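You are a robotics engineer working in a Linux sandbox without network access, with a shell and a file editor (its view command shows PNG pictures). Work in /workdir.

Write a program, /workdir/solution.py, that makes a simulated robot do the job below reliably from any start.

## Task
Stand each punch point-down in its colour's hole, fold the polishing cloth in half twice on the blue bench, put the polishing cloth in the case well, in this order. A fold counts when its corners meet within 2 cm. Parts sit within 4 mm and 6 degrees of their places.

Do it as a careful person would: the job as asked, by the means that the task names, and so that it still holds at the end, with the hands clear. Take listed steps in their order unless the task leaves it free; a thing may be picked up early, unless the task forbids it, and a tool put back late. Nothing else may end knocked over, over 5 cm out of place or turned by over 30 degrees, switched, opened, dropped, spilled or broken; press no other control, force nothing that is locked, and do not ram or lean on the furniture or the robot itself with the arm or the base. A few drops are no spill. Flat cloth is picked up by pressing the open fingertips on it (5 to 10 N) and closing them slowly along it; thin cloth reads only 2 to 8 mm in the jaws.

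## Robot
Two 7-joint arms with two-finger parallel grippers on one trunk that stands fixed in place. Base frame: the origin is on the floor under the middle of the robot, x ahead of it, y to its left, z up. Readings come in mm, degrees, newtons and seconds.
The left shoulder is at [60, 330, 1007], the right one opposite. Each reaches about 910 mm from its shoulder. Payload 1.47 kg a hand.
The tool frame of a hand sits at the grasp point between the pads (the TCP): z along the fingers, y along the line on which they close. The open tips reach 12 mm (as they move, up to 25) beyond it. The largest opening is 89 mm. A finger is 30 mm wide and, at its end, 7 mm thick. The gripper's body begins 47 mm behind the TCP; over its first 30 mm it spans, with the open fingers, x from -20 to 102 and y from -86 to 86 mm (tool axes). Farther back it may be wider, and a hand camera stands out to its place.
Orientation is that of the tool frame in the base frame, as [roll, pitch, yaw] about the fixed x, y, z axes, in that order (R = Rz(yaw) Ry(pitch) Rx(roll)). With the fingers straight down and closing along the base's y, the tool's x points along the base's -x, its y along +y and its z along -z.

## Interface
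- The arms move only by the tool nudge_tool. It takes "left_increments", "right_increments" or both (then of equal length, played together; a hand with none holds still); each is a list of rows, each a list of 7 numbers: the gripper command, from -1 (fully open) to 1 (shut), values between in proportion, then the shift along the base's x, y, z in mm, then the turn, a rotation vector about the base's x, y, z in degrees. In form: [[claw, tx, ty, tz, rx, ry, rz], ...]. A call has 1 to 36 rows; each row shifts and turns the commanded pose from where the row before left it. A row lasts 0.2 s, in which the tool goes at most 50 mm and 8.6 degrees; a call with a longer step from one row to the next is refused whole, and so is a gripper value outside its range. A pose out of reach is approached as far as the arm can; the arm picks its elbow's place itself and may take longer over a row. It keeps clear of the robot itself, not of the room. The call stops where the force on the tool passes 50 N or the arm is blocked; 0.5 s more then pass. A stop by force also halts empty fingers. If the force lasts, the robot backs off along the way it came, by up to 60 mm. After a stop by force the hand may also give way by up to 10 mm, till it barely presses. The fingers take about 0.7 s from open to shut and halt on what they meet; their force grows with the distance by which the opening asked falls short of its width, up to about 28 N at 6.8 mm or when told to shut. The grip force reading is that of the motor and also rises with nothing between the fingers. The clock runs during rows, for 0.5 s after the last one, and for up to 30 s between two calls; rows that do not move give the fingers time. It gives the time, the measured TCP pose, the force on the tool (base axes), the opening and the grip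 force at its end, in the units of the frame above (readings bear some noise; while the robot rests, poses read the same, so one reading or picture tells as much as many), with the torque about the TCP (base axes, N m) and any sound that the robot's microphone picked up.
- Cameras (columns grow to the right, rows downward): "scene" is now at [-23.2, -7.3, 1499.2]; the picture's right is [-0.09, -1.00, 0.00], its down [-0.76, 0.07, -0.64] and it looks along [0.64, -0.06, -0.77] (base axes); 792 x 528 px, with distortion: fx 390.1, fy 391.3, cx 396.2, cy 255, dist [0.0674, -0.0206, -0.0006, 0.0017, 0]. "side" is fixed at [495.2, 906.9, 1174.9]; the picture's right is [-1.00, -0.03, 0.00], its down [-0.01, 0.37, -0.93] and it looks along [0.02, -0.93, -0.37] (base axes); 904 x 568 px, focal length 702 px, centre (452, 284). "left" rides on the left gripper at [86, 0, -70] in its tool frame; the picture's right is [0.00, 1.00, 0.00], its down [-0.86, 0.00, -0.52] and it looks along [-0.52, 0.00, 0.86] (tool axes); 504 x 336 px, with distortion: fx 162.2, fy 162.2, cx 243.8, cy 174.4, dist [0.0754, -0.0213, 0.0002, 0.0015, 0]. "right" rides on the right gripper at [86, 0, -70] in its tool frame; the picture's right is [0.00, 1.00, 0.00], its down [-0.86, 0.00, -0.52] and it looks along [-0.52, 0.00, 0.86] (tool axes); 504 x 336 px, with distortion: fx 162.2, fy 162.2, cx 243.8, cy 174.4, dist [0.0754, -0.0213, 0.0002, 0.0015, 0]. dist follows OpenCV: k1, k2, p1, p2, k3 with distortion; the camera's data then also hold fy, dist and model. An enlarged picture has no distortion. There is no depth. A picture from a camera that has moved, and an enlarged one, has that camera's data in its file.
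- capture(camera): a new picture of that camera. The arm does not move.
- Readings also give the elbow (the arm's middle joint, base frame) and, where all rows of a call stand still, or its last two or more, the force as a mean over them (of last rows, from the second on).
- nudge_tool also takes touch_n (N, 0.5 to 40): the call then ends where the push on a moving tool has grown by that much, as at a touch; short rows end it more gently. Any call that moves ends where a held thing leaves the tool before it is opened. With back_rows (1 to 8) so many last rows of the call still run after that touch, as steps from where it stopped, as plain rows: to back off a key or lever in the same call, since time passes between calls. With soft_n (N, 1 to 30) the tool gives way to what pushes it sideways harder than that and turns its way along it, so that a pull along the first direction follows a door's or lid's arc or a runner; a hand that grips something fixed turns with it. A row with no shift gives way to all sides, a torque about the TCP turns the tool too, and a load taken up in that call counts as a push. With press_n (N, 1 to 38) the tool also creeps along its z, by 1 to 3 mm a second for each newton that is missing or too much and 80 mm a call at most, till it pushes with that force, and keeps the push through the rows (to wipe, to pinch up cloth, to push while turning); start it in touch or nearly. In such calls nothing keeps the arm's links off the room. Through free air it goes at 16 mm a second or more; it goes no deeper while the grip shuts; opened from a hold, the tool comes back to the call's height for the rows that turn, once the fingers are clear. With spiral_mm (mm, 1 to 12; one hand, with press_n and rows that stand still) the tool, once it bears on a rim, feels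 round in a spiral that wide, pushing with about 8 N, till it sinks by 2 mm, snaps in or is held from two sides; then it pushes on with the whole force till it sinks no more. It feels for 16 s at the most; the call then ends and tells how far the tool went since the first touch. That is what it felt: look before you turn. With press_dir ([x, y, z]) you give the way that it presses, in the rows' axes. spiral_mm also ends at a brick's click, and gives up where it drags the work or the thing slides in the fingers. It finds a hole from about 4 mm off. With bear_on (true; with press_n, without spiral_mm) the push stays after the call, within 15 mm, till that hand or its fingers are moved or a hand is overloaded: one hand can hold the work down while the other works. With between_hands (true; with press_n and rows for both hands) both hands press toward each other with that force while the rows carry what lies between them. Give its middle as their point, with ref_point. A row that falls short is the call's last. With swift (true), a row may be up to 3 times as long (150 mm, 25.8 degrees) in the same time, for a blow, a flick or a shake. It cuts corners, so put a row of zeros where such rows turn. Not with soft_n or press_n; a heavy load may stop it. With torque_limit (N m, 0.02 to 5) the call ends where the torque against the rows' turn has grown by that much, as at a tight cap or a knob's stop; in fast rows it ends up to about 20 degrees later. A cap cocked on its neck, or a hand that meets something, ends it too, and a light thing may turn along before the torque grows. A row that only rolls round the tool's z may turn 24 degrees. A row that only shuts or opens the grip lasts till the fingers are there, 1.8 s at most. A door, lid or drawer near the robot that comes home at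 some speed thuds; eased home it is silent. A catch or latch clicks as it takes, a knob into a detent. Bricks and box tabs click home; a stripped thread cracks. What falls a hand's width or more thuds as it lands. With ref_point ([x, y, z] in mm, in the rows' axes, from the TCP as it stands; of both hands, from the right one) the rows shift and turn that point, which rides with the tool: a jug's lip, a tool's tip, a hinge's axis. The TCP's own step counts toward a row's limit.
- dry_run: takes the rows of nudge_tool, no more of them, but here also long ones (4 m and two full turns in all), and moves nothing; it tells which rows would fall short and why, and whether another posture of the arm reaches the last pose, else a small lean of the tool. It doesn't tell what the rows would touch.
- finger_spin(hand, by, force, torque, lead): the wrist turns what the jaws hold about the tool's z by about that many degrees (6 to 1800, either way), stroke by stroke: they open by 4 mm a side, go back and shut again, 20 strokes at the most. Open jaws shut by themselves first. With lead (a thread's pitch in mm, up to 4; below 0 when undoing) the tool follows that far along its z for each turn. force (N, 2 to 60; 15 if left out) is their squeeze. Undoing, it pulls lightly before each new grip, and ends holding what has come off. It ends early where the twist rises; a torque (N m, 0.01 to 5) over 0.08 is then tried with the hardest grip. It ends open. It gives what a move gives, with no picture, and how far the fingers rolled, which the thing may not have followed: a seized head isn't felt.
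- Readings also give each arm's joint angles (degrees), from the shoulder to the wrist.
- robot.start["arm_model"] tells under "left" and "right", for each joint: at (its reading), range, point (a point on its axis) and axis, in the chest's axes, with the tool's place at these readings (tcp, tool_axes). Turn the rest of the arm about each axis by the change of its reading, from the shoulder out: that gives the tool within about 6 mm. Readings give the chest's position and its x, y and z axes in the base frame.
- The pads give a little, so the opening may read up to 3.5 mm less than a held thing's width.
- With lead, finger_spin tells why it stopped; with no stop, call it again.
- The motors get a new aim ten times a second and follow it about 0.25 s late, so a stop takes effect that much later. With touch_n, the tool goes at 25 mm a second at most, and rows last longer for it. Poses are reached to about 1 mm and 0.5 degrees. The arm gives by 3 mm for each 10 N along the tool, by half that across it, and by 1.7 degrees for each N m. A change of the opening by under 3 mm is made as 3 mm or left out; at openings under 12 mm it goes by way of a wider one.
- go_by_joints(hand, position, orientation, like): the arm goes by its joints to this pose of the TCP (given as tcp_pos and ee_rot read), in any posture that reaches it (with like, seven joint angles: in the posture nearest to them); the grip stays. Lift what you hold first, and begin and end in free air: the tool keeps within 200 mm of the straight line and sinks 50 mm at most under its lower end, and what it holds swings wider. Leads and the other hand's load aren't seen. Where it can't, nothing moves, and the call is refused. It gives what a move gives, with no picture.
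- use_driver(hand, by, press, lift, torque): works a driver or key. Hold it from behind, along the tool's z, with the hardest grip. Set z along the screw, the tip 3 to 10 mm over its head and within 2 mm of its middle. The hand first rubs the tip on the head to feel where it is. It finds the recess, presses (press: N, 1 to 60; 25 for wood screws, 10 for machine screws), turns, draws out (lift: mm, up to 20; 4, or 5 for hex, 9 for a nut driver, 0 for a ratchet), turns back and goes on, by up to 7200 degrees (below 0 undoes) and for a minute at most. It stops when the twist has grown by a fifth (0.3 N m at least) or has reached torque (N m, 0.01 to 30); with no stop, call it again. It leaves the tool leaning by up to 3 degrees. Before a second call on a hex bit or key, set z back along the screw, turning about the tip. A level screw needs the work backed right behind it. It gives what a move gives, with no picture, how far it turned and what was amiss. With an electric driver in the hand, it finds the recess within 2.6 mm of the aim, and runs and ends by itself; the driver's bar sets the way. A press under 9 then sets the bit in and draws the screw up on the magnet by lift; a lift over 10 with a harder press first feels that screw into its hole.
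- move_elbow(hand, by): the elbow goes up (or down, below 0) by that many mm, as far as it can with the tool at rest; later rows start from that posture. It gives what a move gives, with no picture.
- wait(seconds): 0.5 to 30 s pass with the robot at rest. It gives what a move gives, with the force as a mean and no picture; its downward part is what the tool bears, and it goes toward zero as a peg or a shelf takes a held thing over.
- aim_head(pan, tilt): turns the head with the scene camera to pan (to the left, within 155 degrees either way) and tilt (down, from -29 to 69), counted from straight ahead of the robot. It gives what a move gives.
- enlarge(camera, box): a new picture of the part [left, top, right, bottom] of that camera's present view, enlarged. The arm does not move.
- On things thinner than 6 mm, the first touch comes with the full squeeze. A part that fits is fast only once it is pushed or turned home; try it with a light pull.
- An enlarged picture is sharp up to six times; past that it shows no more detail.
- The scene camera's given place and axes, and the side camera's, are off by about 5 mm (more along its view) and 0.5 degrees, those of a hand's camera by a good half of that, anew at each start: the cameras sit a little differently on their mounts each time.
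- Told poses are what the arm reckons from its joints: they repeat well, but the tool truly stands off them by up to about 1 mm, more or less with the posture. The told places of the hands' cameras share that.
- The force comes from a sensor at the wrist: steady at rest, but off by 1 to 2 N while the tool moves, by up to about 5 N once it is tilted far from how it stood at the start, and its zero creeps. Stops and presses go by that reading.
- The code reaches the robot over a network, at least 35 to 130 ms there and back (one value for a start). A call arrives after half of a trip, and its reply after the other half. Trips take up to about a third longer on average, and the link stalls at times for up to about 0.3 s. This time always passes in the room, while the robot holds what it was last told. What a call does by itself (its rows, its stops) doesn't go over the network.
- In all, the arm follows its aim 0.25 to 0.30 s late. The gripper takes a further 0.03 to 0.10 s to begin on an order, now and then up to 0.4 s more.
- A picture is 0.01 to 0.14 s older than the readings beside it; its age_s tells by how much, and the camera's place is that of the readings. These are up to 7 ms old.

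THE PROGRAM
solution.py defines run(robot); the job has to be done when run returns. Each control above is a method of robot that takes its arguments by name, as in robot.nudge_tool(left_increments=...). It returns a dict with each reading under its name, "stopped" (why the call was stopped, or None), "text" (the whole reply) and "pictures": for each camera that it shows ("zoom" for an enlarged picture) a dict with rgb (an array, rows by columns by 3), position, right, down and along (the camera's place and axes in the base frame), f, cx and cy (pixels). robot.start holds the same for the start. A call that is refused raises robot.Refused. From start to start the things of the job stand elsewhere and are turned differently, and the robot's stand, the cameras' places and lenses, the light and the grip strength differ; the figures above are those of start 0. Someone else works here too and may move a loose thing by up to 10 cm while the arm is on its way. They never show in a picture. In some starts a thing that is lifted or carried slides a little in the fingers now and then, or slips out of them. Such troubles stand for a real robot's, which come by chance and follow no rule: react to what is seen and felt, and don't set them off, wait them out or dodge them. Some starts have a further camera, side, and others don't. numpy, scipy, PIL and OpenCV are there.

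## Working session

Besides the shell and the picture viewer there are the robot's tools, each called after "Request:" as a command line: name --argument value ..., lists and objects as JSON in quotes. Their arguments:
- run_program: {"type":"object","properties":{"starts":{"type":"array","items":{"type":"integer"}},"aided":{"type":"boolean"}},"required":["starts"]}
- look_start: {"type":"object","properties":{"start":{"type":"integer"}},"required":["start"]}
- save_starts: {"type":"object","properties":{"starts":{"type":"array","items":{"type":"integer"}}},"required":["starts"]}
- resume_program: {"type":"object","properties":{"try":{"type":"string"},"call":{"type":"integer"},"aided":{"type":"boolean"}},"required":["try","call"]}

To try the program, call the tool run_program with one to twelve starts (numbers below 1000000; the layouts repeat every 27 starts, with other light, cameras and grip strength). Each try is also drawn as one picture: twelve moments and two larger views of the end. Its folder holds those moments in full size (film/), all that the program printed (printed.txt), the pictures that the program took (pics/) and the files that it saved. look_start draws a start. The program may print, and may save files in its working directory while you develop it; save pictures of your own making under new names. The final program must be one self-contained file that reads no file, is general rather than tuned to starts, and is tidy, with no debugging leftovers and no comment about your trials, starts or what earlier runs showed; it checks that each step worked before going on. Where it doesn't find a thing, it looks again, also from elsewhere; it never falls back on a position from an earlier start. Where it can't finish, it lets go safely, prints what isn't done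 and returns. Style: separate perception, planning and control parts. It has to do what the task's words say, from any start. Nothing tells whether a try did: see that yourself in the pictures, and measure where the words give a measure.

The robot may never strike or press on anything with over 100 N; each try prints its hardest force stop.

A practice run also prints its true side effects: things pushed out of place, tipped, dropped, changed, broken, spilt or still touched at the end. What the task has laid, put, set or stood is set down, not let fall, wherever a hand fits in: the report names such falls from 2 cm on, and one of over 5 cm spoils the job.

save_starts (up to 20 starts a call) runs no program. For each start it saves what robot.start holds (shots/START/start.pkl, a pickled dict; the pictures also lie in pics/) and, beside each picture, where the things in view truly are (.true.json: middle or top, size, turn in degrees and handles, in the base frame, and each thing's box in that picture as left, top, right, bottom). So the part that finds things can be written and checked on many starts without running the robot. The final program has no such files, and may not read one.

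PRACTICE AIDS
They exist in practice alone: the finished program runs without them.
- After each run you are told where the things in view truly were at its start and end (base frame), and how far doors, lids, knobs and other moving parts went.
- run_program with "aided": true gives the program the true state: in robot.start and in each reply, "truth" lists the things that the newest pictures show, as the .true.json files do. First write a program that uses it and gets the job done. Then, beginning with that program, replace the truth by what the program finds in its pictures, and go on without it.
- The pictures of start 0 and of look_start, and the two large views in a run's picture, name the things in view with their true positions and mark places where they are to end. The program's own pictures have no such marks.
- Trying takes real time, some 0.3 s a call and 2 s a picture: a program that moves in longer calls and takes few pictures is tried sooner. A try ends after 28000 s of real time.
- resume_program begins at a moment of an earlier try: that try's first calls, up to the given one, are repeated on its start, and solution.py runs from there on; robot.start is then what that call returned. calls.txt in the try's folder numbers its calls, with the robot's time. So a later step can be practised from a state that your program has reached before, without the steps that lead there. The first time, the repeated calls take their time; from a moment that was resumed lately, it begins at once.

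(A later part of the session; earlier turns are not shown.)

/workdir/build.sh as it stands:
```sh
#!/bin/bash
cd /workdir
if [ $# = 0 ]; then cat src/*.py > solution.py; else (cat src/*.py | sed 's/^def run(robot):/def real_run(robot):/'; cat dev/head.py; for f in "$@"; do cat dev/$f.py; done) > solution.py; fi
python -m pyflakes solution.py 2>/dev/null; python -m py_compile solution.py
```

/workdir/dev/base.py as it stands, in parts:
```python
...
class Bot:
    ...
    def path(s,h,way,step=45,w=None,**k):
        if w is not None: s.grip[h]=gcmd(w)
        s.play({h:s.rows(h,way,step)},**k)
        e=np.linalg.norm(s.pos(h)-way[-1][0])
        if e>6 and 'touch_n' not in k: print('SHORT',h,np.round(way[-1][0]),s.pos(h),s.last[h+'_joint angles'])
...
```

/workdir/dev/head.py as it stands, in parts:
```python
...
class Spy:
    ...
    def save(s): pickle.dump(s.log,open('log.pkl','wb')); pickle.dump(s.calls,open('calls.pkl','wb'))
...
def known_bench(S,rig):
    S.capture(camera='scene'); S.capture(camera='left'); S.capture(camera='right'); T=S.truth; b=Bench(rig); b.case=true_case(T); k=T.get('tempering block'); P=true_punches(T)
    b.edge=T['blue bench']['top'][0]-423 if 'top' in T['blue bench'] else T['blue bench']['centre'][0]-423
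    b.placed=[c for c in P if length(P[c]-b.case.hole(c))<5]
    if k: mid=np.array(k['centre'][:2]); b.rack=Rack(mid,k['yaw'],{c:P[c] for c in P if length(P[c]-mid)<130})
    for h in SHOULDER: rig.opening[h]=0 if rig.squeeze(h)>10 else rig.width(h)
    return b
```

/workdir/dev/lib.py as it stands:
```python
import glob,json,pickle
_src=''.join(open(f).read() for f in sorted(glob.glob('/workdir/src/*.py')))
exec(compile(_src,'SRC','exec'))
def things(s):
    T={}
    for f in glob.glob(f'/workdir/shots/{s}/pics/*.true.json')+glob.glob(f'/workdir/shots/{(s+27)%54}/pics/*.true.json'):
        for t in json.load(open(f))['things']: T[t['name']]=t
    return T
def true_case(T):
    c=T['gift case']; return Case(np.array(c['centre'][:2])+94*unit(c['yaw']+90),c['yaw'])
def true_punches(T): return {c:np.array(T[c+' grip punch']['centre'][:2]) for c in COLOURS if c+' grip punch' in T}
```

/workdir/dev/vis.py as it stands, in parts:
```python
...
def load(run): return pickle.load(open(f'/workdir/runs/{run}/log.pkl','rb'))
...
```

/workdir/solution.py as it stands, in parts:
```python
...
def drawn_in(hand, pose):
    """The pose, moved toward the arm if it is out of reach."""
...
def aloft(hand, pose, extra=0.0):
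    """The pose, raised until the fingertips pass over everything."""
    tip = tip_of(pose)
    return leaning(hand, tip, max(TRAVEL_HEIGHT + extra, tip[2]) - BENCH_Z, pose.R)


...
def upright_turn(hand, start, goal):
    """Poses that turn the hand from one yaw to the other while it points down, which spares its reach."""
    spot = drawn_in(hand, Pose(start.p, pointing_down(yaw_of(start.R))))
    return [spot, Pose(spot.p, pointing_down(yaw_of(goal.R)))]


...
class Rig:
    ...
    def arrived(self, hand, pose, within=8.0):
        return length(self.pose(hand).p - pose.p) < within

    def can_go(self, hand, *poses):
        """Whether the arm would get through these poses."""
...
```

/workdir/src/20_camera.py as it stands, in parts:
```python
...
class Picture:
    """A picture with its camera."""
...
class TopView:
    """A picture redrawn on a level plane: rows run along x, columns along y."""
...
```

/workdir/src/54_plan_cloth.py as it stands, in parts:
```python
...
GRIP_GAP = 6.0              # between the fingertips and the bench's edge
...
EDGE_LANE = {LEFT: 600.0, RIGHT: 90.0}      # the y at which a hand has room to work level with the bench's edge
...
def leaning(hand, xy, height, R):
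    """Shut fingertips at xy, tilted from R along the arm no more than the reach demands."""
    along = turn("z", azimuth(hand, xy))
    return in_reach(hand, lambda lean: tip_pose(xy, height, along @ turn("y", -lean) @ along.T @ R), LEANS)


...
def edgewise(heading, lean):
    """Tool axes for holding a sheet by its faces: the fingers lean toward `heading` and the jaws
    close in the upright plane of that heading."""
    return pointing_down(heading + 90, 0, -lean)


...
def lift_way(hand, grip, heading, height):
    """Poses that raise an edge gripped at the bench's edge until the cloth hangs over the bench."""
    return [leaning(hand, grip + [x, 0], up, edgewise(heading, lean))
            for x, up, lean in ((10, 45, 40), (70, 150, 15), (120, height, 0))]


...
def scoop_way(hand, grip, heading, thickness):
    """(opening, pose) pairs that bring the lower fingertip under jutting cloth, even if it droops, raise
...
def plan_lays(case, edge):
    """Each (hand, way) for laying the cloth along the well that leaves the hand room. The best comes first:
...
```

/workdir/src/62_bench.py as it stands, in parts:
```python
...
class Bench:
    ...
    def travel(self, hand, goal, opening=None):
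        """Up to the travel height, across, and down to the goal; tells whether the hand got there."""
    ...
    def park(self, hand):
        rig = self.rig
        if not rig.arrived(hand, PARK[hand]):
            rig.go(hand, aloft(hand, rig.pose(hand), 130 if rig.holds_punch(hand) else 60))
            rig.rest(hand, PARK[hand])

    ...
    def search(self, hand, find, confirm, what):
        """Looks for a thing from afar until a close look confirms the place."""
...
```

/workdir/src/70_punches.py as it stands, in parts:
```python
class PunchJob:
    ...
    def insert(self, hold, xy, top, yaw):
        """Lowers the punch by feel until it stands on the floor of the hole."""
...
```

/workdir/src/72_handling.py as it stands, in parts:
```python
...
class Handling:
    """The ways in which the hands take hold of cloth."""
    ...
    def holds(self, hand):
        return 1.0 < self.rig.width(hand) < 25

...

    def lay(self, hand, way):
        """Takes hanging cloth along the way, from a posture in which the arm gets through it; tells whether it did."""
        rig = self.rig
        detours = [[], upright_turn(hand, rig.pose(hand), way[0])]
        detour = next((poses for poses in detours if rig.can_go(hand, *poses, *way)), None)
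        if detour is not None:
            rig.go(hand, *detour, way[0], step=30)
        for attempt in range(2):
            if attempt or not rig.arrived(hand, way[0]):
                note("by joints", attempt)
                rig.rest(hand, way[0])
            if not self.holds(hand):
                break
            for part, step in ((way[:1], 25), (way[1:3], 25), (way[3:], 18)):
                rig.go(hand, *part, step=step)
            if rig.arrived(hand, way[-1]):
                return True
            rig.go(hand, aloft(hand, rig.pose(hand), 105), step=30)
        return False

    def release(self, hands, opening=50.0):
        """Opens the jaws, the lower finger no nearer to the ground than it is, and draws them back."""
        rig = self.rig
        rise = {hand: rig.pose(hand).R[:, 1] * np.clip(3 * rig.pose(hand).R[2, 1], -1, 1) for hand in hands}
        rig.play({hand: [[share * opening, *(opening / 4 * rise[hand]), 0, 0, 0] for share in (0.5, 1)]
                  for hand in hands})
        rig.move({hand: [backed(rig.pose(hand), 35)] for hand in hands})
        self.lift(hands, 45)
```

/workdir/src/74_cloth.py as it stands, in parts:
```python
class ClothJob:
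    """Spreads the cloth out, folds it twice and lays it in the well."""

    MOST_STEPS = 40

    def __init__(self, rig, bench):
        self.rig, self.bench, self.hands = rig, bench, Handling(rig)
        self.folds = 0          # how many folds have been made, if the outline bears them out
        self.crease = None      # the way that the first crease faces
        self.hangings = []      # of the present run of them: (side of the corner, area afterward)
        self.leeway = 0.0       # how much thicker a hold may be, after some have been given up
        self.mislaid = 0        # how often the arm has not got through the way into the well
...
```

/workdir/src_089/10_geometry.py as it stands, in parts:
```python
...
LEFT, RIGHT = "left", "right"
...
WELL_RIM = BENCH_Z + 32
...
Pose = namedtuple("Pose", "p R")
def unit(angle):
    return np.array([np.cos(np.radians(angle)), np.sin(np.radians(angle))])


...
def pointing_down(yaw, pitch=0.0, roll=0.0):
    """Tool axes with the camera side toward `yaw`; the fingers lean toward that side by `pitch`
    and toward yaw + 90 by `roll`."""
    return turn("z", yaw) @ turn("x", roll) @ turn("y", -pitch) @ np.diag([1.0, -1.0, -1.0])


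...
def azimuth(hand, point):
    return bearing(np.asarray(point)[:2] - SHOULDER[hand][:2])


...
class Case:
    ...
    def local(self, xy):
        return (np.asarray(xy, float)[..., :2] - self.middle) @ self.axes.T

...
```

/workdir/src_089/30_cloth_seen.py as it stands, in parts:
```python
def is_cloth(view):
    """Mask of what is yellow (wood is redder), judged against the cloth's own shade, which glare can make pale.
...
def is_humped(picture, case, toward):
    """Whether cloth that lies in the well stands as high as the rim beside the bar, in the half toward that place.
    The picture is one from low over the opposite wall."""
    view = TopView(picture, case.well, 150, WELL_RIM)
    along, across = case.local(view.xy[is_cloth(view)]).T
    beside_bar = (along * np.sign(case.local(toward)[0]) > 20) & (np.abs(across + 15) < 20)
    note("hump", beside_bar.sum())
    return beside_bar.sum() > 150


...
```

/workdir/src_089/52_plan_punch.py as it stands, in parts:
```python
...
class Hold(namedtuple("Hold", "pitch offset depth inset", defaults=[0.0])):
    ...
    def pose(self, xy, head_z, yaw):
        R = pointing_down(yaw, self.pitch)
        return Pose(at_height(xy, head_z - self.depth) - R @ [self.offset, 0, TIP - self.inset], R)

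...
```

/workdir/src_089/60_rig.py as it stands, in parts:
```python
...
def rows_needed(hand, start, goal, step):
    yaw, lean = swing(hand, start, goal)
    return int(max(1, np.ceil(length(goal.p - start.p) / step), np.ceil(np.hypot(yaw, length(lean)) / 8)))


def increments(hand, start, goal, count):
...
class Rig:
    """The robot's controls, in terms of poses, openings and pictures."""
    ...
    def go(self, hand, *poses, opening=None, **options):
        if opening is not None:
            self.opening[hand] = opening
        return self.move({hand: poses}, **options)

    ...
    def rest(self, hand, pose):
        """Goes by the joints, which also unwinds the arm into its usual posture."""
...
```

View /workdir/v/a.png

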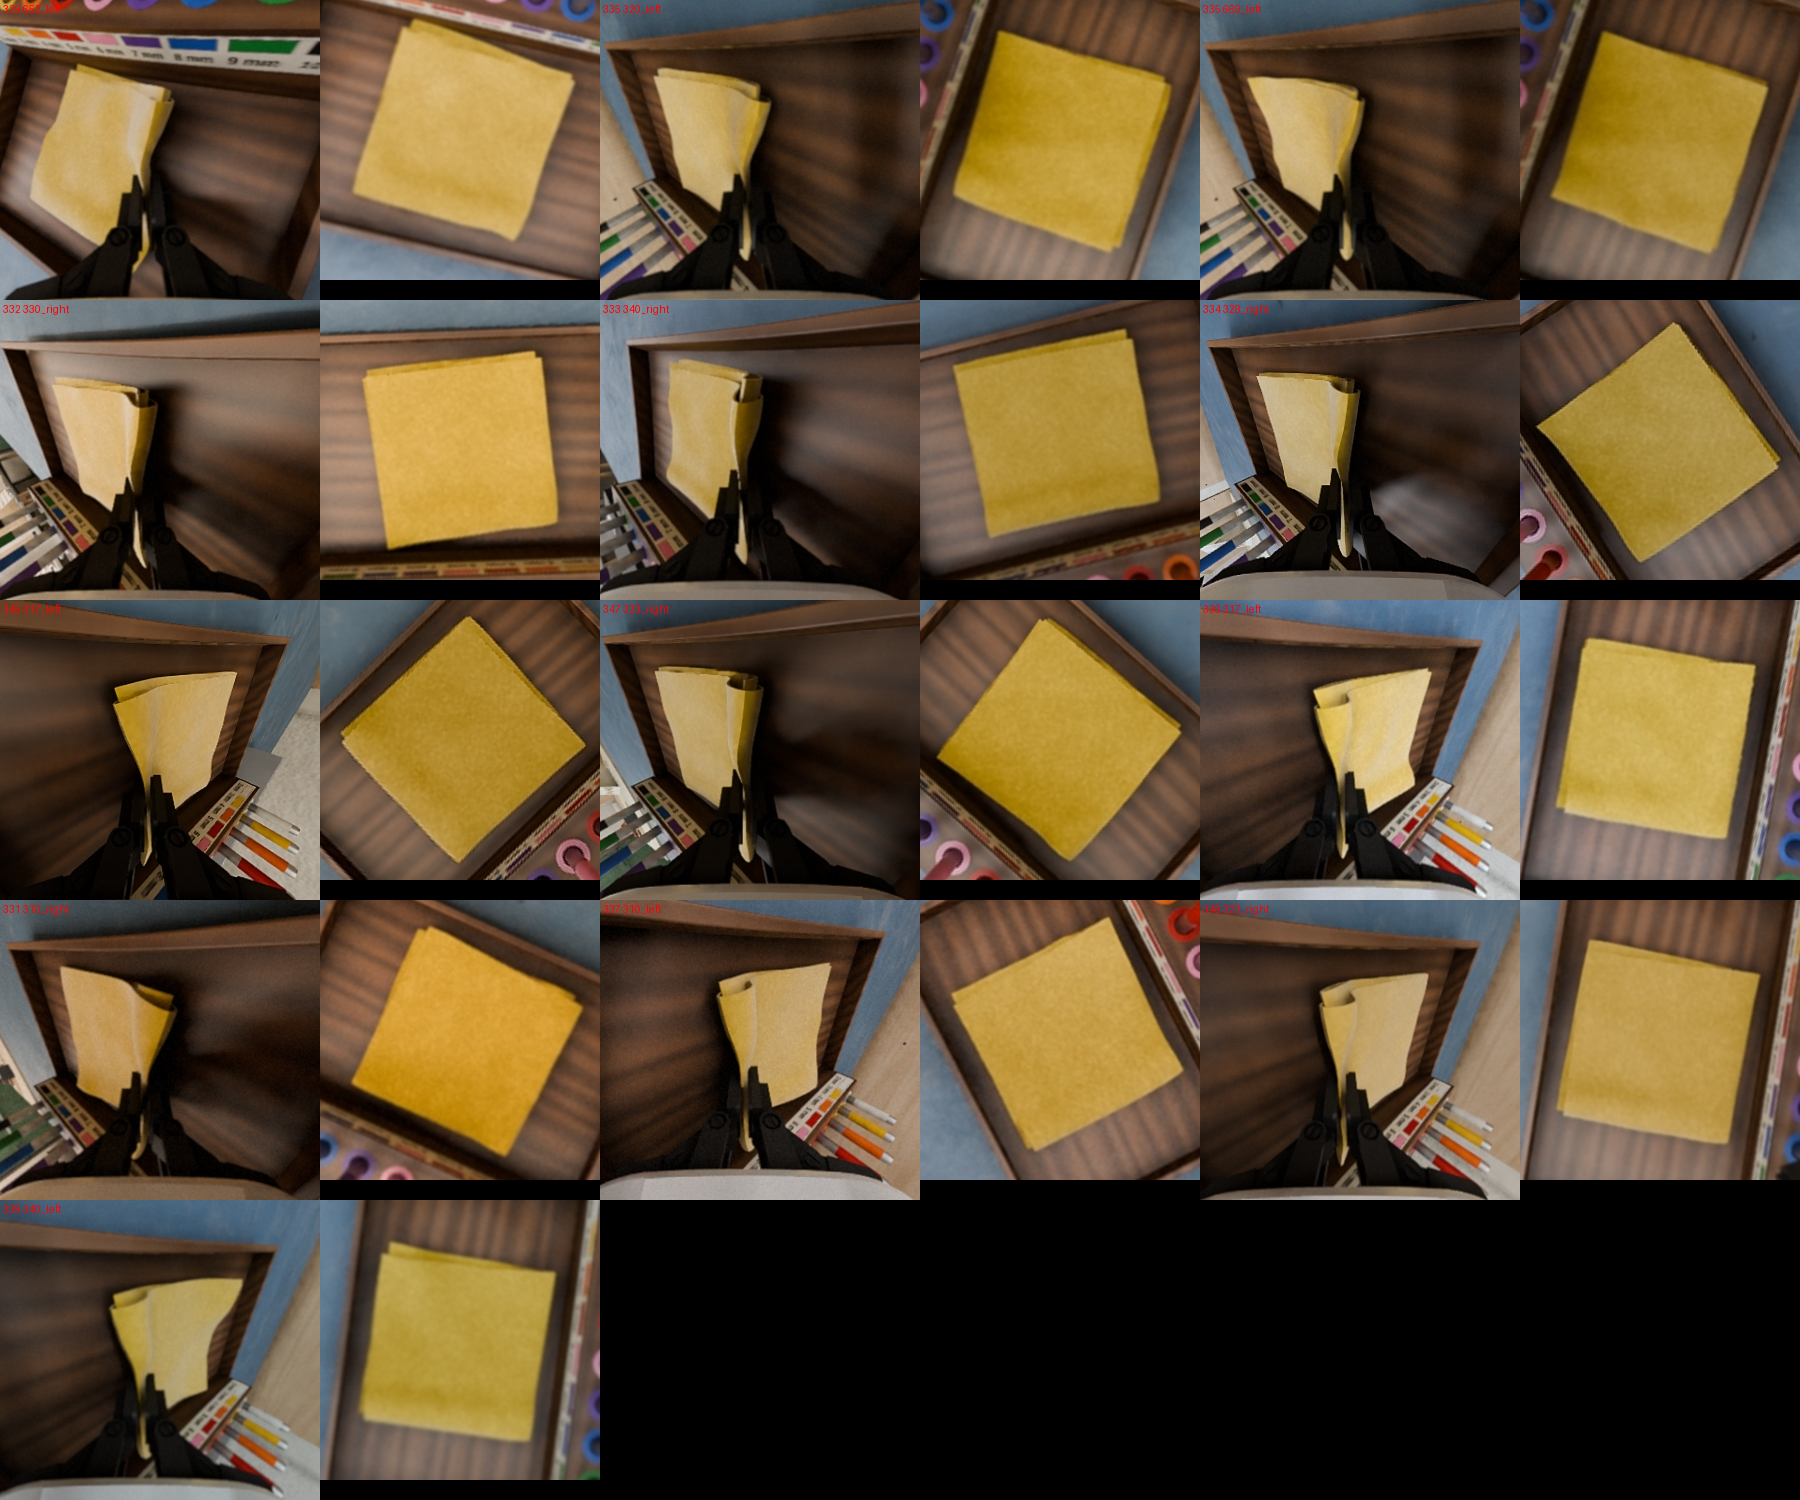

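```bash
cd /workdir && cat > dev/y1.py <<'E'
def trial(S):
    rig=Rig(S); b=known_bench(S,rig); H=Handling(rig)
    b.park(LEFT); b.park(RIGHT)
    lays=plan_lays(b.case,b.edge); hand,way=lays[0]
    print([m for m in S.r.start['arm_model'][hand]['range']])
    def J(t): print(t,S.n,rig.pose(hand).p.round(),rig.state[hand+'_joint angles'],rig.state[hand+'_elbow'],rig.state['stopped'])
    def dry(tag,poses):
        rows=[]
        for start, goal in zip((rig.pose(hand), *poses), poses):
            rows += [[0.0, *map(float, row)] for row in increments(hand, start, goal, -(-rows_needed(hand, start, goal, 150) // 3))]
        print('  DRY',tag,len(rows),S.dry_run(**{f"{hand}_increments": rows})['text'][:150])
    def variant(skew,less):
        heading=180+b.case.angle+skew
        st=[(142,290,45),(162,205,55),(162,148,58),(112,141,56),(86,114,54),(58,77,50),(0,40,44),(-30,26,42),(-52,19,42)]
        return [leaning(hand,b.case.well+a*unit(180+b.case.angle),h,edgewise(heading,l-less)) for a,h,l in st]
    def tests():
        for skew,less in ((0,0),(-6,0),(-12,0),(0,10),(0,20)):
            w=variant(skew,less); dry((skew,less),w)
    grip=np.array([b.edge-GRIP_GAP,EDGE_LANE[hand]])
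    ap=scoop_way(hand,grip,0,8)
    J('park')
    b.travel(hand,ap[0][1]); J('trav'); rig.go(hand,*[p for _,p in ap[:3]],opening=ap[0][0],step=35); rig.go(hand,ap[-1][1],opening=0); J('scoop')
    rig.go(hand,*lift_way(hand,grip,0,290),step=30)
    J('lifted'); tests()
    at=rig.pose(hand)
    rig.rest(hand,at); J('rest same'); tests()
    rig.rest(hand,Pose(at.p,pointing_down(azimuth(hand,at.p)))); J('rest az'); tests()
    rig.go(hand,way[0],step=30); J('way0'); dry('rest',way)
    for p in way[1:]: rig.go(hand,Pose(p.p+[0,0,30],p.R),step=30); J('w')
E
./build.sh y1; python - <<'E'
import glob,re
rows=[]
for f in sorted(glob.glob('/workdir/runs/*/printed.txt')):
    L=open(f).read().split('\n')
    for i,l in enumerate(L[:-1]):
        if 'cloth well' in l and 'folded?' in L[i+1]:
            d=re.search(r' d \[([^\]]*)\]',l); m=re.search(r'folded\? \[([^\]]*)\] (\S+)',L[i+1])
            if d and m: rows.append((float(m[2]),m[1],d[1],f.split('/')[3]))
for r in sorted(rows)[:45]: print(r)
print(len(rows), [ (r[0],r[2],r[3]) for r in sorted(rows)[45:] if int(r[2].split(',')[-1])>19])
E
```

```text
(0.681, '24.0, 86.3', '42, 140, 160', '070_start160')
(0.784, '21.2, 40.4', '33, 148, 172', '064_start117')
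(0.837, '17.9, 30.8', '6, 8, 12, 51, 54, 56', '064_start133')
(0.881, '8.0, 23.4', '9, 14, 20, 23, 29, 34', '064_start121')
(0.929, '10.9, 18.1', '2, 5, 5, 19, 21, 23', '081_start224')
(0.929, '7.4, 9.5', '11, 30, 36, 57, 84, 86', '067_start148')
(0.932, '4.1, 9.4', '12, 17, 19, 25, 27, 38', '064_start133')
(0.934, '13.0, 14.9', '10, 10, 11, 13, 21, 24', '064_start121')
(0.938, '8.7, 13.7', '2, 10, 11, 21, 22, 22', '081_start224')
(0.942, '10.7, 14.8', '9, 11, 11, 15, 16, 24', '064_start121')
(0.945, '3.1, 9.5', '7, 7, 12, 13, 20, 23', '057_start88')
(0.945, '7.5, 10.8', '4, 8, 10, 11, 11, 13', '067_start147')
(0.946, '6.2, 9.5', '6, 7, 10, 11, 12, 17', '064_start119')
(0.947, '7.5, 9.9', '3, 9, 10, 10, 12, 12', '057_start99')
(0.949, '9.0, 10.6', '4, 7, 7, 7, 10, 11', '070_start145')
(0.95, '6.1, 9.3', '3, 4, 4, 8, 9, 10', '067_start135')
(0.95, '8.8, 11.6', '2, 5, 6, 12, 13, 18', '064_start108')
(0.95, '9.3, 9.8', '4, 9, 10, 11, 12, 13', '064_start117')
(0.951, '7.3, 8.5', '2, 12, 13, 16, 16, 22', '081_start231')
(0.952, '9.4, 12.1', '4, 8, 8, 12, 15, 15', '064_start122')
(0.953, '7.1, 9.5', '5, 9, 10, 10, 11, 14', '075_start192')
(0.953, '8.1, 10.9', '2, 6, 8, 14, 14, 16', '081_start210')
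(0.954, '6.0, 8.3', '5, 19, 20, 28, 39, 43', '057_start93')
(0.954, '7.3, 10.4', '3, 7, 9, 13, 15, 16', '064_start121')
(0.955, '5.8, 12.1', '3, 4, 6, 9, 11, 13', '067_start149')
(0.955, '9.6, 11.5', '4, 7, 7, 10, 11, 14', '081_start224')
(0.958, '8.3, 11.3', '6, 6, 8, 8, 11, 15', '071_start162')
(0.959, '5.8, 9.8', '2, 7, 7, 8, 12, 12', '075_start202')
(0.959, '9.6, 10.4', '7, 7, 7, 10, 11, 16', '075_start200')
(0.96, '4.4, 7.7', '2, 9, 10, 37, 38, 38', '071_start139')
(0.96, '7.6, 8.8', '4, 4, 6, 8, 9, 12', '071_start185')
(0.96, '8.4, 9.6', '5, 7, 8, 9, 12, 15', '075_start206')
(0.961, '5.2, 6.3', '4, 4, 7, 8, 9, 13', '075_start211')
(0.961, '5.4, 9.4', '5, 10, 10, 11, 13, 16', '062_start93')
(0.961, '8.2, 8.3', '4, 4, 5, 6, 6, 9', '081_start216')
(0.962, '7.2, 7.5', '6, 7, 9, 10, 11, 12', '081_start228')
(0.962, '7.7, 9.6', '2, 5, 6, 14, 15, 15', '070_start146')
(0.962, '7.9, 9.0', '4, 6, 7, 8, 9, 11', '081_start218')
(0.963, '5.5, 9.3', '4, 4, 6, 8, 12, 12', '075_start190')
(0.963, '7.0, 9.3', '2, 8, 9, 11, 11, 12', '081_start234')
(0.964, '6.5, 7.0', '3, 5, 8, 8, 10, 13', '075_start193')
(0.964, '7.1, 7.9', '6, 6, 9, 13, 14, 15', '071_start180')
(0.965, '4.2, 8.5', '3, 3, 4, 9, 10, 12', '070_start142')
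(0.966, '6.0, 6.9', '4, 8, 8, 13, 15, 16', '071_start173')
(0.967, '5.7, 8.2', '2, 4, 5, 7, 10, 11', '070_start144')
54 []
```

Request:
run_program --starts '[329]' --aided true

```text
start 329: the program ran to its end; ended at 39 s after 38 calls; force stops 0; side effects: none; picture: runs/091_start329/film.png
truly, at the start (base frame, mm): gift case middle [673.0, -53.0, 771.0], turned -103.0 degrees; white grip punch middle [599.0, -333.0, 802.0], turned -103.0 degrees; yellow grip punch middle [478.0, -305.0, 804.0], turned -103.0 degrees; orange grip punch middle [659.0, -347.0, 806.0], turned -103.0 degrees; red grip punch middle [539.0, -319.0, 808.0], turned -103.0 degrees; pink grip punch middle [690.0, -354.0, 810.0], turned -103.0 degrees; purple grip punch middle [448.0, -298.0, 812.0], turned -103.0 degrees; blue grip punch middle [569.0, -326.0, 814.0], turned -103.0 degrees; green grip punch middle [629.0, -340.0, 816.0], turned -103.0 degrees; black grip punch middle [508.0, -312.0, 818.0], turned -103.0 degrees; polishing cloth middle [555.0, 295.0, 756.0], its own corners [[577.0, 334.0, 741.0], [636.0, 249.0, 757.0], [625.0, 195.0, 741.0], [484.0, 318.0, 742.0]], 35% lying open; blue bench top [805.0, 100.0, 740.0], turned -90.0 degrees; case well top [655.0, -49.0, 746.0], turned -103.0 degrees
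truly, at the end (base frame, mm): gift case middle [673.0, -53.0, 771.0], turned -103.0 degrees; white grip punch middle [599.0, -333.0, 802.0], turned -103.0 degrees; yellow grip punch middle [478.0, -305.0, 804.0], turned -103.0 degrees; orange grip punch middle [659.0, -347.0, 806.0], turned -103.0 degrees; red grip punch middle [539.0, -319.0, 808.0], turned -103.0 degrees; pink grip punch middle [690.0, -354.0, 810.0], turned -103.0 degrees; purple grip punch middle [448.0, -298.0, 812.0], turned -103.0 degrees; blue grip punch middle [569.0, -326.0, 814.0], turned -103.0 degrees; green grip punch middle [629.0, -340.0, 816.0], turned -103.0 degrees; black grip punch middle [508.0, -312.0, 818.0], turned -103.0 degrees; polishing cloth middle [555.0, 295.0, 756.0], its own corners [[577.0, 334.0, 741.0], [636.0, 249.0, 757.0], [625.0, 195.0, 741.0], [484.0, 318.0, 742.0]], 35% lying open; blue bench top [805.0, 100.0, 740.0], turned -90.0 degrees; case well top [655.0, -49.0, 746.0], turned -103.0 degrees; tempering block middle [569.0, -326.0, 771.0], turned -13.0 degrees
2.1] None
lifted 11 [ 496.   90. 1055.] [-115.6, -31.2, 147.7, 64.1, 15.8, 89.0, -54.4] [167.2, -171.2, 1235.0] None
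  DRY (0, 0) 12 right hand would fall short: row 10, 11, 12 (row 10: joint 2, 7 at its end (1 is at the shoulder); short by 28.0 mm and 2.0 degrees; another posture o
  DRY (-6, 0) 12 right hand would fall short: row 11, 12 (row 11: joint 2, 7 at its end (1 is at the shoulder); short by 24.0 mm and 1.0 degrees; another posture of th
  DRY (-12, 0) 12 right hand would fall short: row 12 (row 12: joint 2, 7 at its end (1 is at the shoulder); short by 11.0 mm and 0.0 degrees; another posture of the ar
  DRY (0, 10) 12 right hand would fall short: row 10, 11, 12 (row 10: joint 2, 7 at its end (1 is at the shoulder); short by 6.0 mm and 0.0 degrees; another posture of
  DRY (0, 20) 12 right hand would fall short: row 12 (row 12: joint 3, 7 at its end (1 is at the shoulder); short by 13.0 mm and 1.0 degrees; another posture of the ar
rest same 17 [ 496.   90. 1055.] [27.4, 30.0, 25.8, 64.4, -12.8, 88.3, -39.4] [216.2, -223.0, 1237.1] None
  DRY (0, 0) 12 every row is in reach
  DRY (-6, 0) 12 every row is in reach
  DRY (-12, 0) 12 every row is in reach
  DRY (0, 10) 12 every row is in reach
  DRY (0, 20) 12 every row is in reach
rest az 23 [ 496.   90. 1055.] [37.5, 28.4, 10.1, 64.5, -5.1, 87.6, 2.6] [200.8, -210.1, 1239.9] None
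  DRY (0, 0) 14 every row is in reach
  DRY (-6, 0) 14 every row is in reach
  DRY (-12, 0) 13 every row is in reach
  DRY (0, 10) 14 every row is in reach
  DRY (0, 20) 14 every row is in reach
way0 29 [ 683.   72. 1049.] [-4.1, 41.8, 45.7, 71.9, 7.3, 45.8, -145.5] [284.9, -308.8, 1200.9] None
  DRY rest 9 every row is in reach
w 31 [686.  88. 988.] [-10.2, 49.2, 53.8, 82.5, 13.3, 28.6, -157.7] [306.1, -330.9, 1174.9] None
w 32 [686.  89. 932.] [-14.4, 58.7, 59.7, 86.8, 7.3, 20.0, -160.8] [327.1, -352.0, 1136.0] None
w 33 [675.  40. 925.] [-24.3, 58.1, 64.1, 94.7, 1.8, 21.0, -159.7] [317.2, -393.9, 1142.0] None
w 34 [669.  15. 898.] [-27.5, 58.6, 63.7, 98.5, -1.4, 20.0, -158.5] [314.0, -409.2, 1139.9] None
w 35 [663. -10. 863.] [-28.5, 57.9, 60.5, 100.7, -3.3, 20.4, -158.8] [311.9, -415.0, 1140.9] None
w 36 [651. -67. 828.] [-34.2, 56.6, 58.8, 105.4, -8.8, 22.3, -157.0] [299.9, -439.0, 1145.8] None
w 37 [644. -94. 815.] [-37.3, 55.8, 58.3, 108.1, -9.8, 22.5, -158.3] [292.2, -451.1, 1149.1] None
w 38 [ 639. -116.  807.] [-40.8, 56.5, 59.0, 109.9, -12.2, 22.9, -158.5] [286.0, -465.0, 1146.0] None
sim 39.0 real 62 calls 38
```

```bash
cd /workdir && head -5 runs/091_start329/printed.txt; for s in 331 332 333 334 347 349 345 335; do echo $s $(grep -A7 -m1 dry_run runs/089_start$s/calls.txt | awk '{print $4}' | tr '\n' ' ') '|' $(tac runs/089_start$s/calls.txt | head -32 | tac | awk '{print substr($4,1,3)}' | tr '\n' ' '); done; ls -d runs/08[2-8]*; for d in runs/08[2-8]*; do echo $d $(ls $d/pics | grep -E '_(left|right).png' | sort -n | tr '\n' ' '); grep -h hump $d/printed.txt; done
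```

```text
[[-175.0, 175.0], [-116.0, 118.0], [-175.0, 175.0], [-3.0, 181.0], [-175.0, 175.0], [-95.0, 178.0], [-175.0, 175.0]]
park 7 [ 330. -560. 1100.] [-17.6, -25.1, -17.6, 118.1, -7.2, 86.0, -13.2] [-20.1, -320.8, 1294.1] None
trav 8 [331.  90. 870.] [-33.4, -42.9, 104.0, 135.4, -45.1, 25.6, 30.8] [-85.8, -173.1, 1213.1] None
scoop 10 [356.  89. 761.] [-53.2, -52.7, 122.0, 128.2, -61.2, 20.0, 53.9] [-54.0, -103.0, 1162.1] None
lifted 11 [ 496.   90. 1055.] [-115.6, -31.2, 147.7, 64.1, 15.8, 89.0, -54.4] [167.2, -171.2, 1235.0] None
331 dry_run nudge_tool nudge_tool nudge_tool nudge_tool capture nudge_tool nudge_tool | nud nud nud nud enl nud nud nud nud nud enl nud go_ nud nud nud nud dry nud nud nud nud cap nud nud nud nud enl nud enl nud go_
332 dry_run dry_run nudge_tool nudge_tool nudge_tool nudge_tool capture nudge_tool | nud nud nud enl nud go_ nud nud nud nud dry dry nud nud nud nud cap nud dry nud nud nud nud nud nud nud nud enl nud enl nud go_
333 dry_run nudge_tool nudge_tool nudge_tool nudge_tool capture nudge_tool dry_run | nud nud nud nud enl nud go_ nud nud nud nud dry nud nud nud nud cap nud dry nud nud nud nud nud nud nud nud enl nud enl nud go_
334 dry_run nudge_tool nudge_tool nudge_tool nudge_tool capture nudge_tool dry_run | nud nud nud nud enl nud go_ nud nud nud nud dry nud nud nud nud cap nud dry nud nud nud nud nud nud nud nud enl nud enl nud go_
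347 dry_run nudge_tool nudge_tool nudge_tool nudge_tool capture nudge_tool dry_run | nud nud nud nud enl nud go_ nud nud nud nud dry nud nud nud nud cap nud dry nud nud nud nud nud nud nud nud enl nud enl nud go_
349 dry_run nudge_tool nudge_tool nudge_tool nudge_tool capture nudge_tool nudge_tool | nud nud nud nud enl nud nud nud nud nud enl nud go_ nud nud nud nud dry nud nud nud nud cap nud nud nud nud enl nud enl nud go_
345 dry_run nudge_tool nudge_tool nudge_tool nudge_tool capture nudge_tool dry_run | enl nud nud nud nud nud enl nud nud nud nud dry nud nud nud nud cap nud dry nud nud nud nud nud nud nud nud enl nud enl nud go_
335 dry_run nudge_tool nudge_tool nudge_tool nudge_tool capture nudge_tool dry_run | enl nud nud nud nud nud enl nud nud nud nud dry nud nud nud nud cap nud dry nud nud nud nud nud nud nud nud enl nud enl nud go_
runs/082_start8
runs/083_start8
runs/084_start231
runs/085_start231
runs/086_start231
runs/087_start231
runs/088_start231
runs/082_start8 000_left.png 000_right.png
runs/083_start8 000_left.png 000_right.png
runs/084_start231 338_left.png 339_right.png 352_left.png
runs/085_start231 339_left.png 340_right.png 349_left.png
runs/086_start231 339_left.png 340_right.png 342_left.png
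runs/087_start231 339_left.png 340_right.png 345_left.png
runs/088_start231 339_left.png 340_right.png 343_left.png
```

```bash
cd /workdir && cat > dev/y3.py <<'E'
import sys,os; sys.path.insert(0,'dev')
exec(open('dev/lib.py').read())
from PIL import Image,ImageDraw
def note(*a): pass
def pic(f):
    d=json.load(open(f[:-4]+'.json')); d['rgb']=np.array(Image.open(f).convert('RGB')); return Picture(d)
L=[('089',329,'652_left'),('089',335,'320_left'),('089',335,'669_left'),('089',332,'330_right'),('089',333,'340_right'),('089',334,'328_right'),('089',345,'317_left'),('089',347,'323_right'),('089',330,'317_left'),('089',331,'310_right'),('089',337,'310_left'),('089',349,'323_right'),('089',339,'340_left'),('084',231,'352_left'),('085',231,'349_left'),('086',231,'342_left'),('087',231,'345_left'),('088',231,'343_left')]
im=Image.new('RGB',(1800,1500))
for i,(r,s,h) in enumerate(L):
    T=things(s%27); case=true_case(T); edge=T['blue bench'].get('top',T['blue bench'].get('centre'))[0]-423
    hand=h.split('_')[1]; way=[w_ for h_,w_ in plan_lays(case,edge) if h_==hand][0]
    P=pic(f'runs/{r}_start{s}/pics/{h}.png')
    view = TopView(P, case.well, 150, WELL_RIM); m=is_cloth(view)
    loc=case.local(view.xy.reshape(-1,2)).reshape(view.xy.shape); along,across=loc[...,0]*np.sign(case.local(way[2].p)[0]),loc[...,1]
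    zone=(along>20)&(np.abs(across+15)<20)
    lab,n=ndimage.label(m); inner=np.bincount(lab[m&(across<-45)],minlength=n+1); main=lab==inner.argmax()
    print(r,s,h,(m&zone).sum(),(main&zone).sum(),'reach',np.sort(across[main&(along>20)])[-30].round(),'cam',case.local(P.position[:2]).round(),round(P.position[2]))
    rgb=view.rgb.copy(); e=m^ndimage.binary_erosion(m); rgb[e]=(255,0,0); rgb[zone^ndimage.binary_erosion(zone)]=(0,255,0); rgb[e&main]=(0,0,255)
    x,y=(i%6)*300,(i//6)*500
    b=Image.fromarray(rgb.astype(np.uint8)[::-1,::-1]); ImageDraw.Draw(b).text((3,3),f'{r} {s} {h}',fill=(255,255,255)); im.paste(b,(x,y)); im.paste(Image.fromarray(P.rgb.astype(np.uint8)).resize((300,200)),(x,y+300))
im.save('v/a.png')
E
python dev/y3.py
```

```text
089 329 652_left 497 133 reach -30.0 cam [ 92. -82.] 880
089 335 320_left 2214 0 reach -73.0 cam [-116. -200.] 830
089 335 669_left 2265 0 reach -75.0 cam [-116. -201.] 829
089 332 330_right 154 0 reach -63.0 cam [-113. -201.] 830
089 333 340_right 1051 0 reach -76.0 cam [-116. -182.] 848
089 334 328_right 1826 0 reach -83.0 cam [-116. -199.] 831
089 345 317_left 46 0 reach -74.0 cam [ 113. -200.] 830
089 347 323_right 1447 0 reach -81.0 cam [-114. -200.] 830
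089 330 317_left 0 0 reach -61.0 cam [ 115. -200.] 830
089 331 310_right 8 0 reach -63.0 cam [-116. -200.] 831
089 337 310_left 0 0 reach -52.0 cam [ 117. -197.] 830
089 349 323_right 158 0 reach -83.0 cam [ 115. -201.] 831
089 339 340_left 0 0 reach -63.0 cam [ 118. -199.] 830
084 231 352_left 114 0 reach -37.0 cam [  -7. -141.] 1126
085 231 349_left 409 0 reach -41.0 cam [-21. -26.] 956
086 231 342_left 1152 1147 reach -1.0 cam [ 115. -198.] 831
087 231 345_left 329 5480 reach 33.0 cam [-115. -198.] 939
088 231 343_left 1259 1233 reach 2.0 cam [ 116. -198.] 829
```

View /workdir/v/a.png

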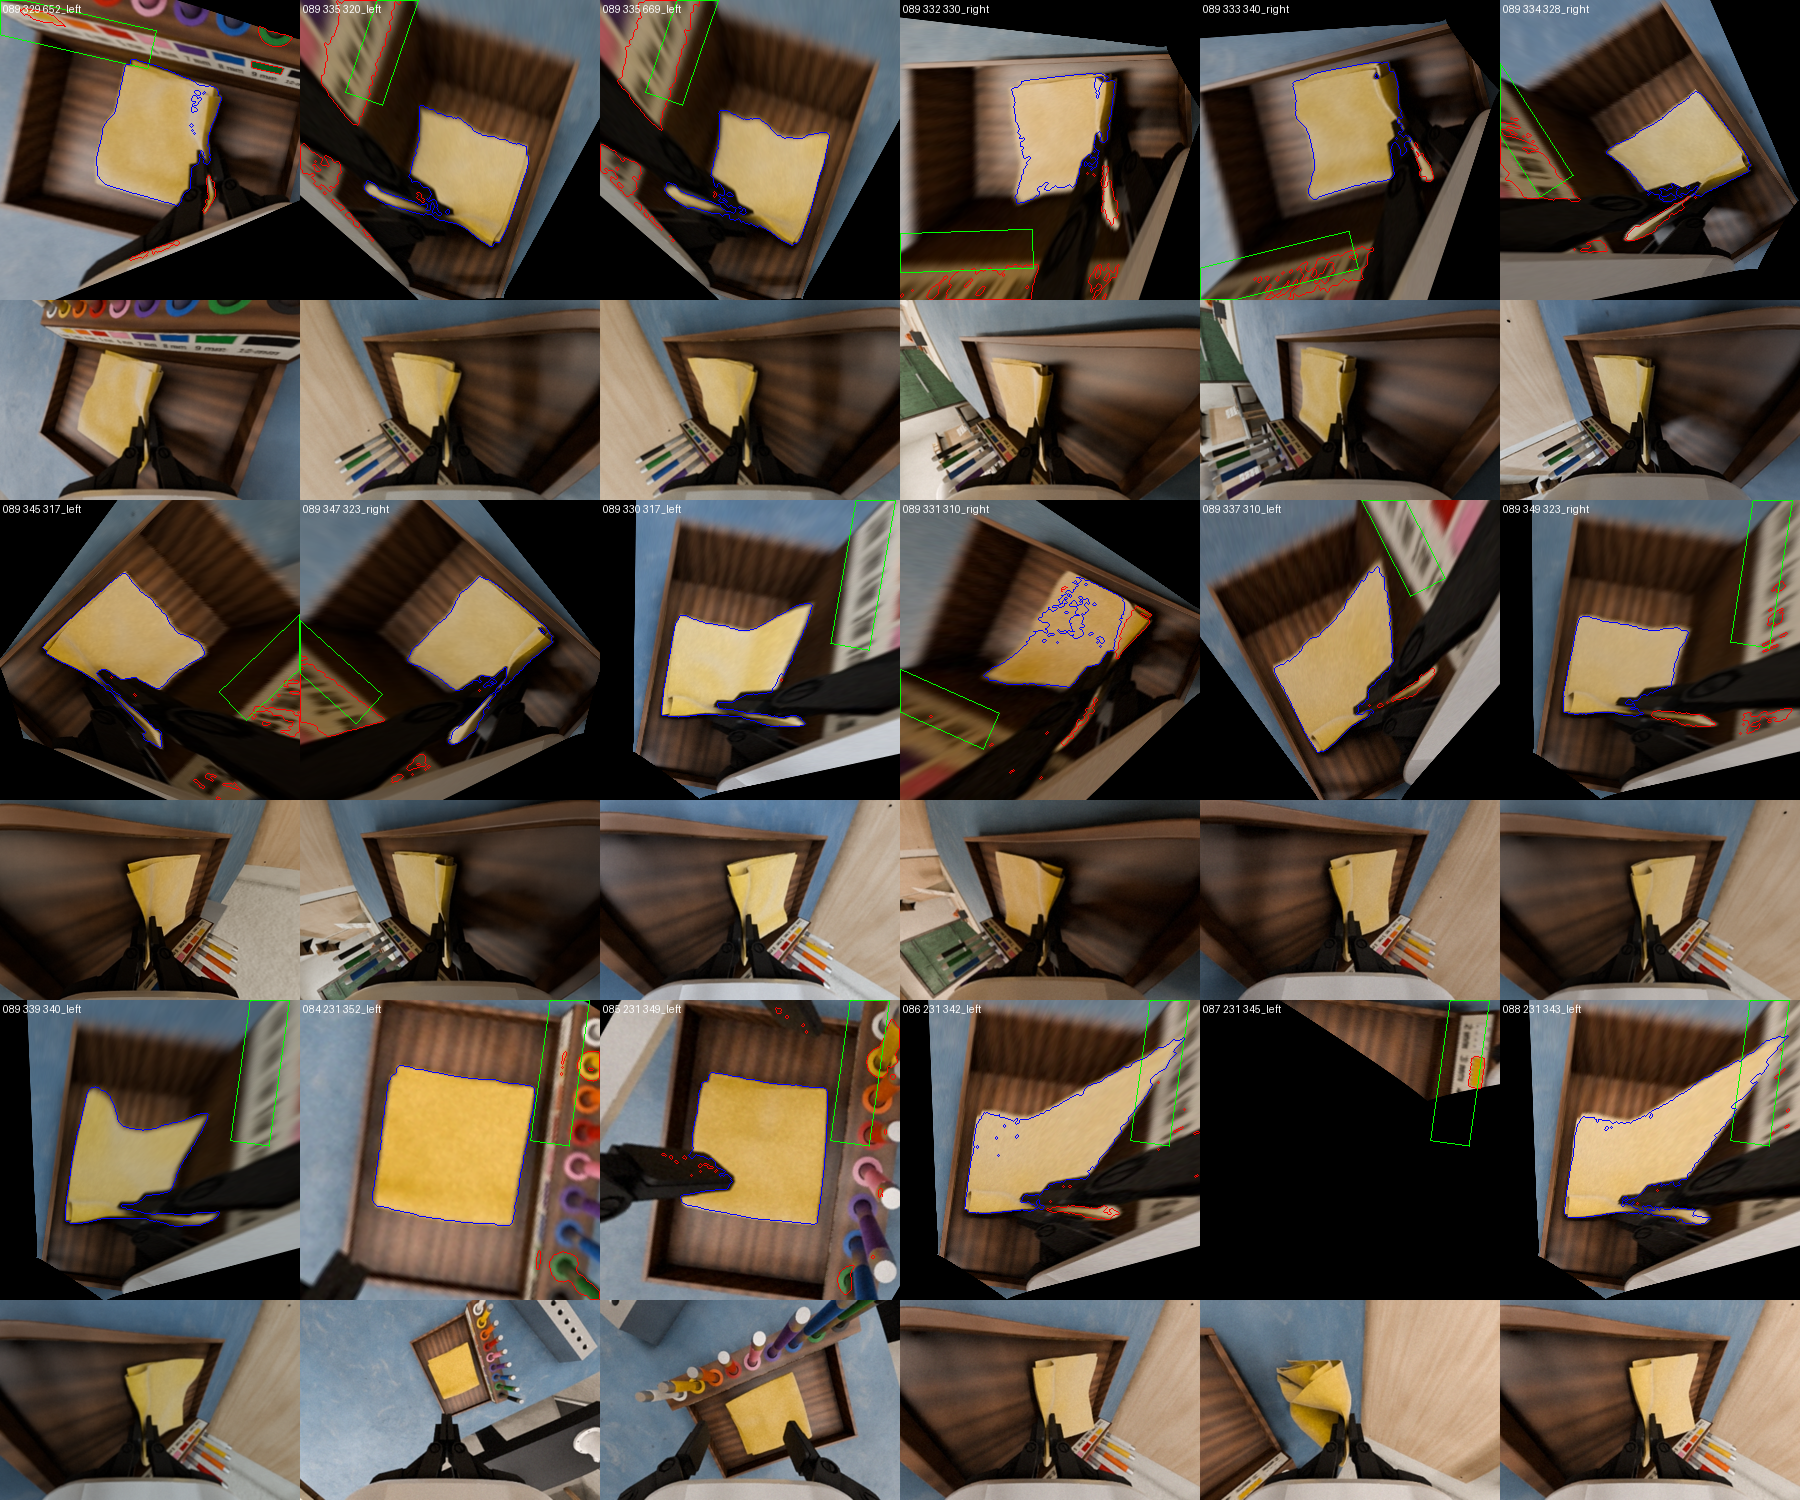

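```bash
cd /workdir && python - <<'E'
import re
def sub(f,a,b):
    s=open(f).read(); assert s.count(a)==1,(f,a,s.count(a)); open(f,'w').write(s.replace(a,b))
sub('src/30_cloth_seen.py','''    The picture is one from low over the opposite wall."""
    view = TopView(picture, case.well, 150, WELL_RIM)
    along, across = case.local(view.xy[is_cloth(view)]).T
    beside_bar = (along * np.sign(case.local(toward)[0]) > 20) & (np.abs(across + 15) < 20)
    note("hump", beside_bar.sum())
    return beside_bar.sum() > 150
''','''    The picture is one from low over the opposite wall. The bar's label can look yellow too, but lies apart."""
    view = TopView(picture, case.well, 150, WELL_RIM)
    yellow = is_cloth(view)
    along, across = case.local(view.xy[yellow]).T
    patch = ndimage.label(yellow)[0][yellow]
    cloth = patch == np.bincount(patch[across < -45], minlength=1).argmax()
    beside_bar = cloth & (along * np.sign(case.local(toward)[0]) > 20) & (np.abs(across + 15) < 20)
    note("hump", beside_bar.sum())
    return beside_bar.sum() > 300
''')
s=open('src/72_handling.py').read()
a=s.index('    def lay(self, hand, way):'); b=s.index('    def release(self')
s=s[:a]+'''    def lay(self, hand, way):
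        """Takes hanging cloth along the way, from a posture in which the arm gets through it; tells whether it did."""
        rig = self.rig
        for attempt in range(2):
            if attempt:
                high = aloft(hand, rig.pose(hand), 105)
                rig.go(hand, high, step=30)
                rig.rest(hand, drawn_in(hand, Pose(high.p, pointing_down(azimuth(hand, high.p)))))
            detours = [[], upright_turn(hand, rig.pose(hand), way[0])]
            passable = next((poses for poses in detours if rig.can_go(hand, *poses, *way)), None)
            if passable is None and not attempt:
                continue
            rig.go(hand, *(passable or []), way[0], step=30)
            if not self.holds(hand):
                break
            for part, step in ((way[:1], 25), (way[1:3], 25), (way[3:], 18)):
                rig.go(hand, *part, step=step)
            if rig.arrived(hand, way[-1]):
                return True
        return False

'''+s[b:]
open('src/72_handling.py','w').write(s)
sub('src/74_cloth.py','MOST_STEPS = 40','MOST_STEPS = 64')
E
python dev/y2.py; ./final.sh; python dev/lint.py; diff dev/final_089.py.txt solution.py
```

```text
329 652_left    hump 133    folded? [ 8.1 12.8] 0.941False
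335 320_left    hump 0    folded? [12.1 13.2] 0.942False
335 669_left    hump 0    folded? [ 7.1 10. ] 0.967True
332 330_right    hump 0    folded? [8.  8.2] 0.957True
333 340_right    hump 0    folded? [6.4 9.7] 0.968True
334 328_right    hump 0    folded? [5.5 7.2] 0.960True
345 317_left    hump 0    folded? [5.6 9.8] 0.974True
347 323_right    hump 0    folded? [8.9 9.9] 0.960True
330 317_left    hump 0    folded? [5.8 6. ] 0.974True
331 310_right    hump 0    folded? [ 7.2 10. ] 0.943True
337 310_left    hump 0    folded? [6.1 7.4] 0.964True
349 323_right    hump 0    folded? [5.  5.9] 0.977True
339 340_left    hump 0    folded? [7.2 7.7] 0.956True
2302 solution.py
726c726
<     The picture is one from low over the opposite wall."""
---
>     The picture is one from low over the opposite wall. The bar's label can look yellow too, but lies apart."""
728,730c728,733
<     along, across = case.local(view.xy[is_cloth(view)]).T
<     beside_bar = (along * np.sign(case.local(toward)[0]) > 20) & (np.abs(across + 15) < 20)
<     return beside_bar.sum() > 150
---
>     yellow = is_cloth(view)
>     along, across = case.local(view.xy[yellow]).T
>     patch = ndimage.label(yellow)[0][yellow]
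>     cloth = patch == np.bincount(patch[across < -45], minlength=1).argmax()
>     beside_bar = cloth & (along * np.sign(case.local(toward)[0]) > 20) & (np.abs(across + 15) < 20)
>     return beside_bar.sum() > 300
2033,2036d2035
<         detours = [[], upright_turn(hand, rig.pose(hand), way[0])]
<         detour = next((poses for poses in detours if rig.can_go(hand, *poses, *way)), None)
<         if detour is not None:
<             rig.go(hand, *detour, way[0], step=30)
2038,2039c2037,2045
<             if attempt or not rig.arrived(hand, way[0]):
<                 rig.rest(hand, way[0])
---
>             if attempt:
>                 high = aloft(hand, rig.pose(hand), 105)
>                 rig.go(hand, high, step=30)
>                 rig.rest(hand, drawn_in(hand, Pose(high.p, pointing_down(azimuth(hand, high.p)))))
>             detours = [[], upright_turn(hand, rig.pose(hand), way[0])]
>             passable = next((poses for poses in detours if rig.can_go(hand, *poses, *way)), None)
>             if passable is None and not attempt:
>                 continue
>             rig.go(hand, *(passable or []), way[0], step=30)
2046d2051
<             rig.go(hand, aloft(hand, rig.pose(hand), 105), step=30)
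2062c2067
<     MOST_STEPS = 40
---
>     MOST_STEPS = 64
python3.13: No module named pyflakes
```

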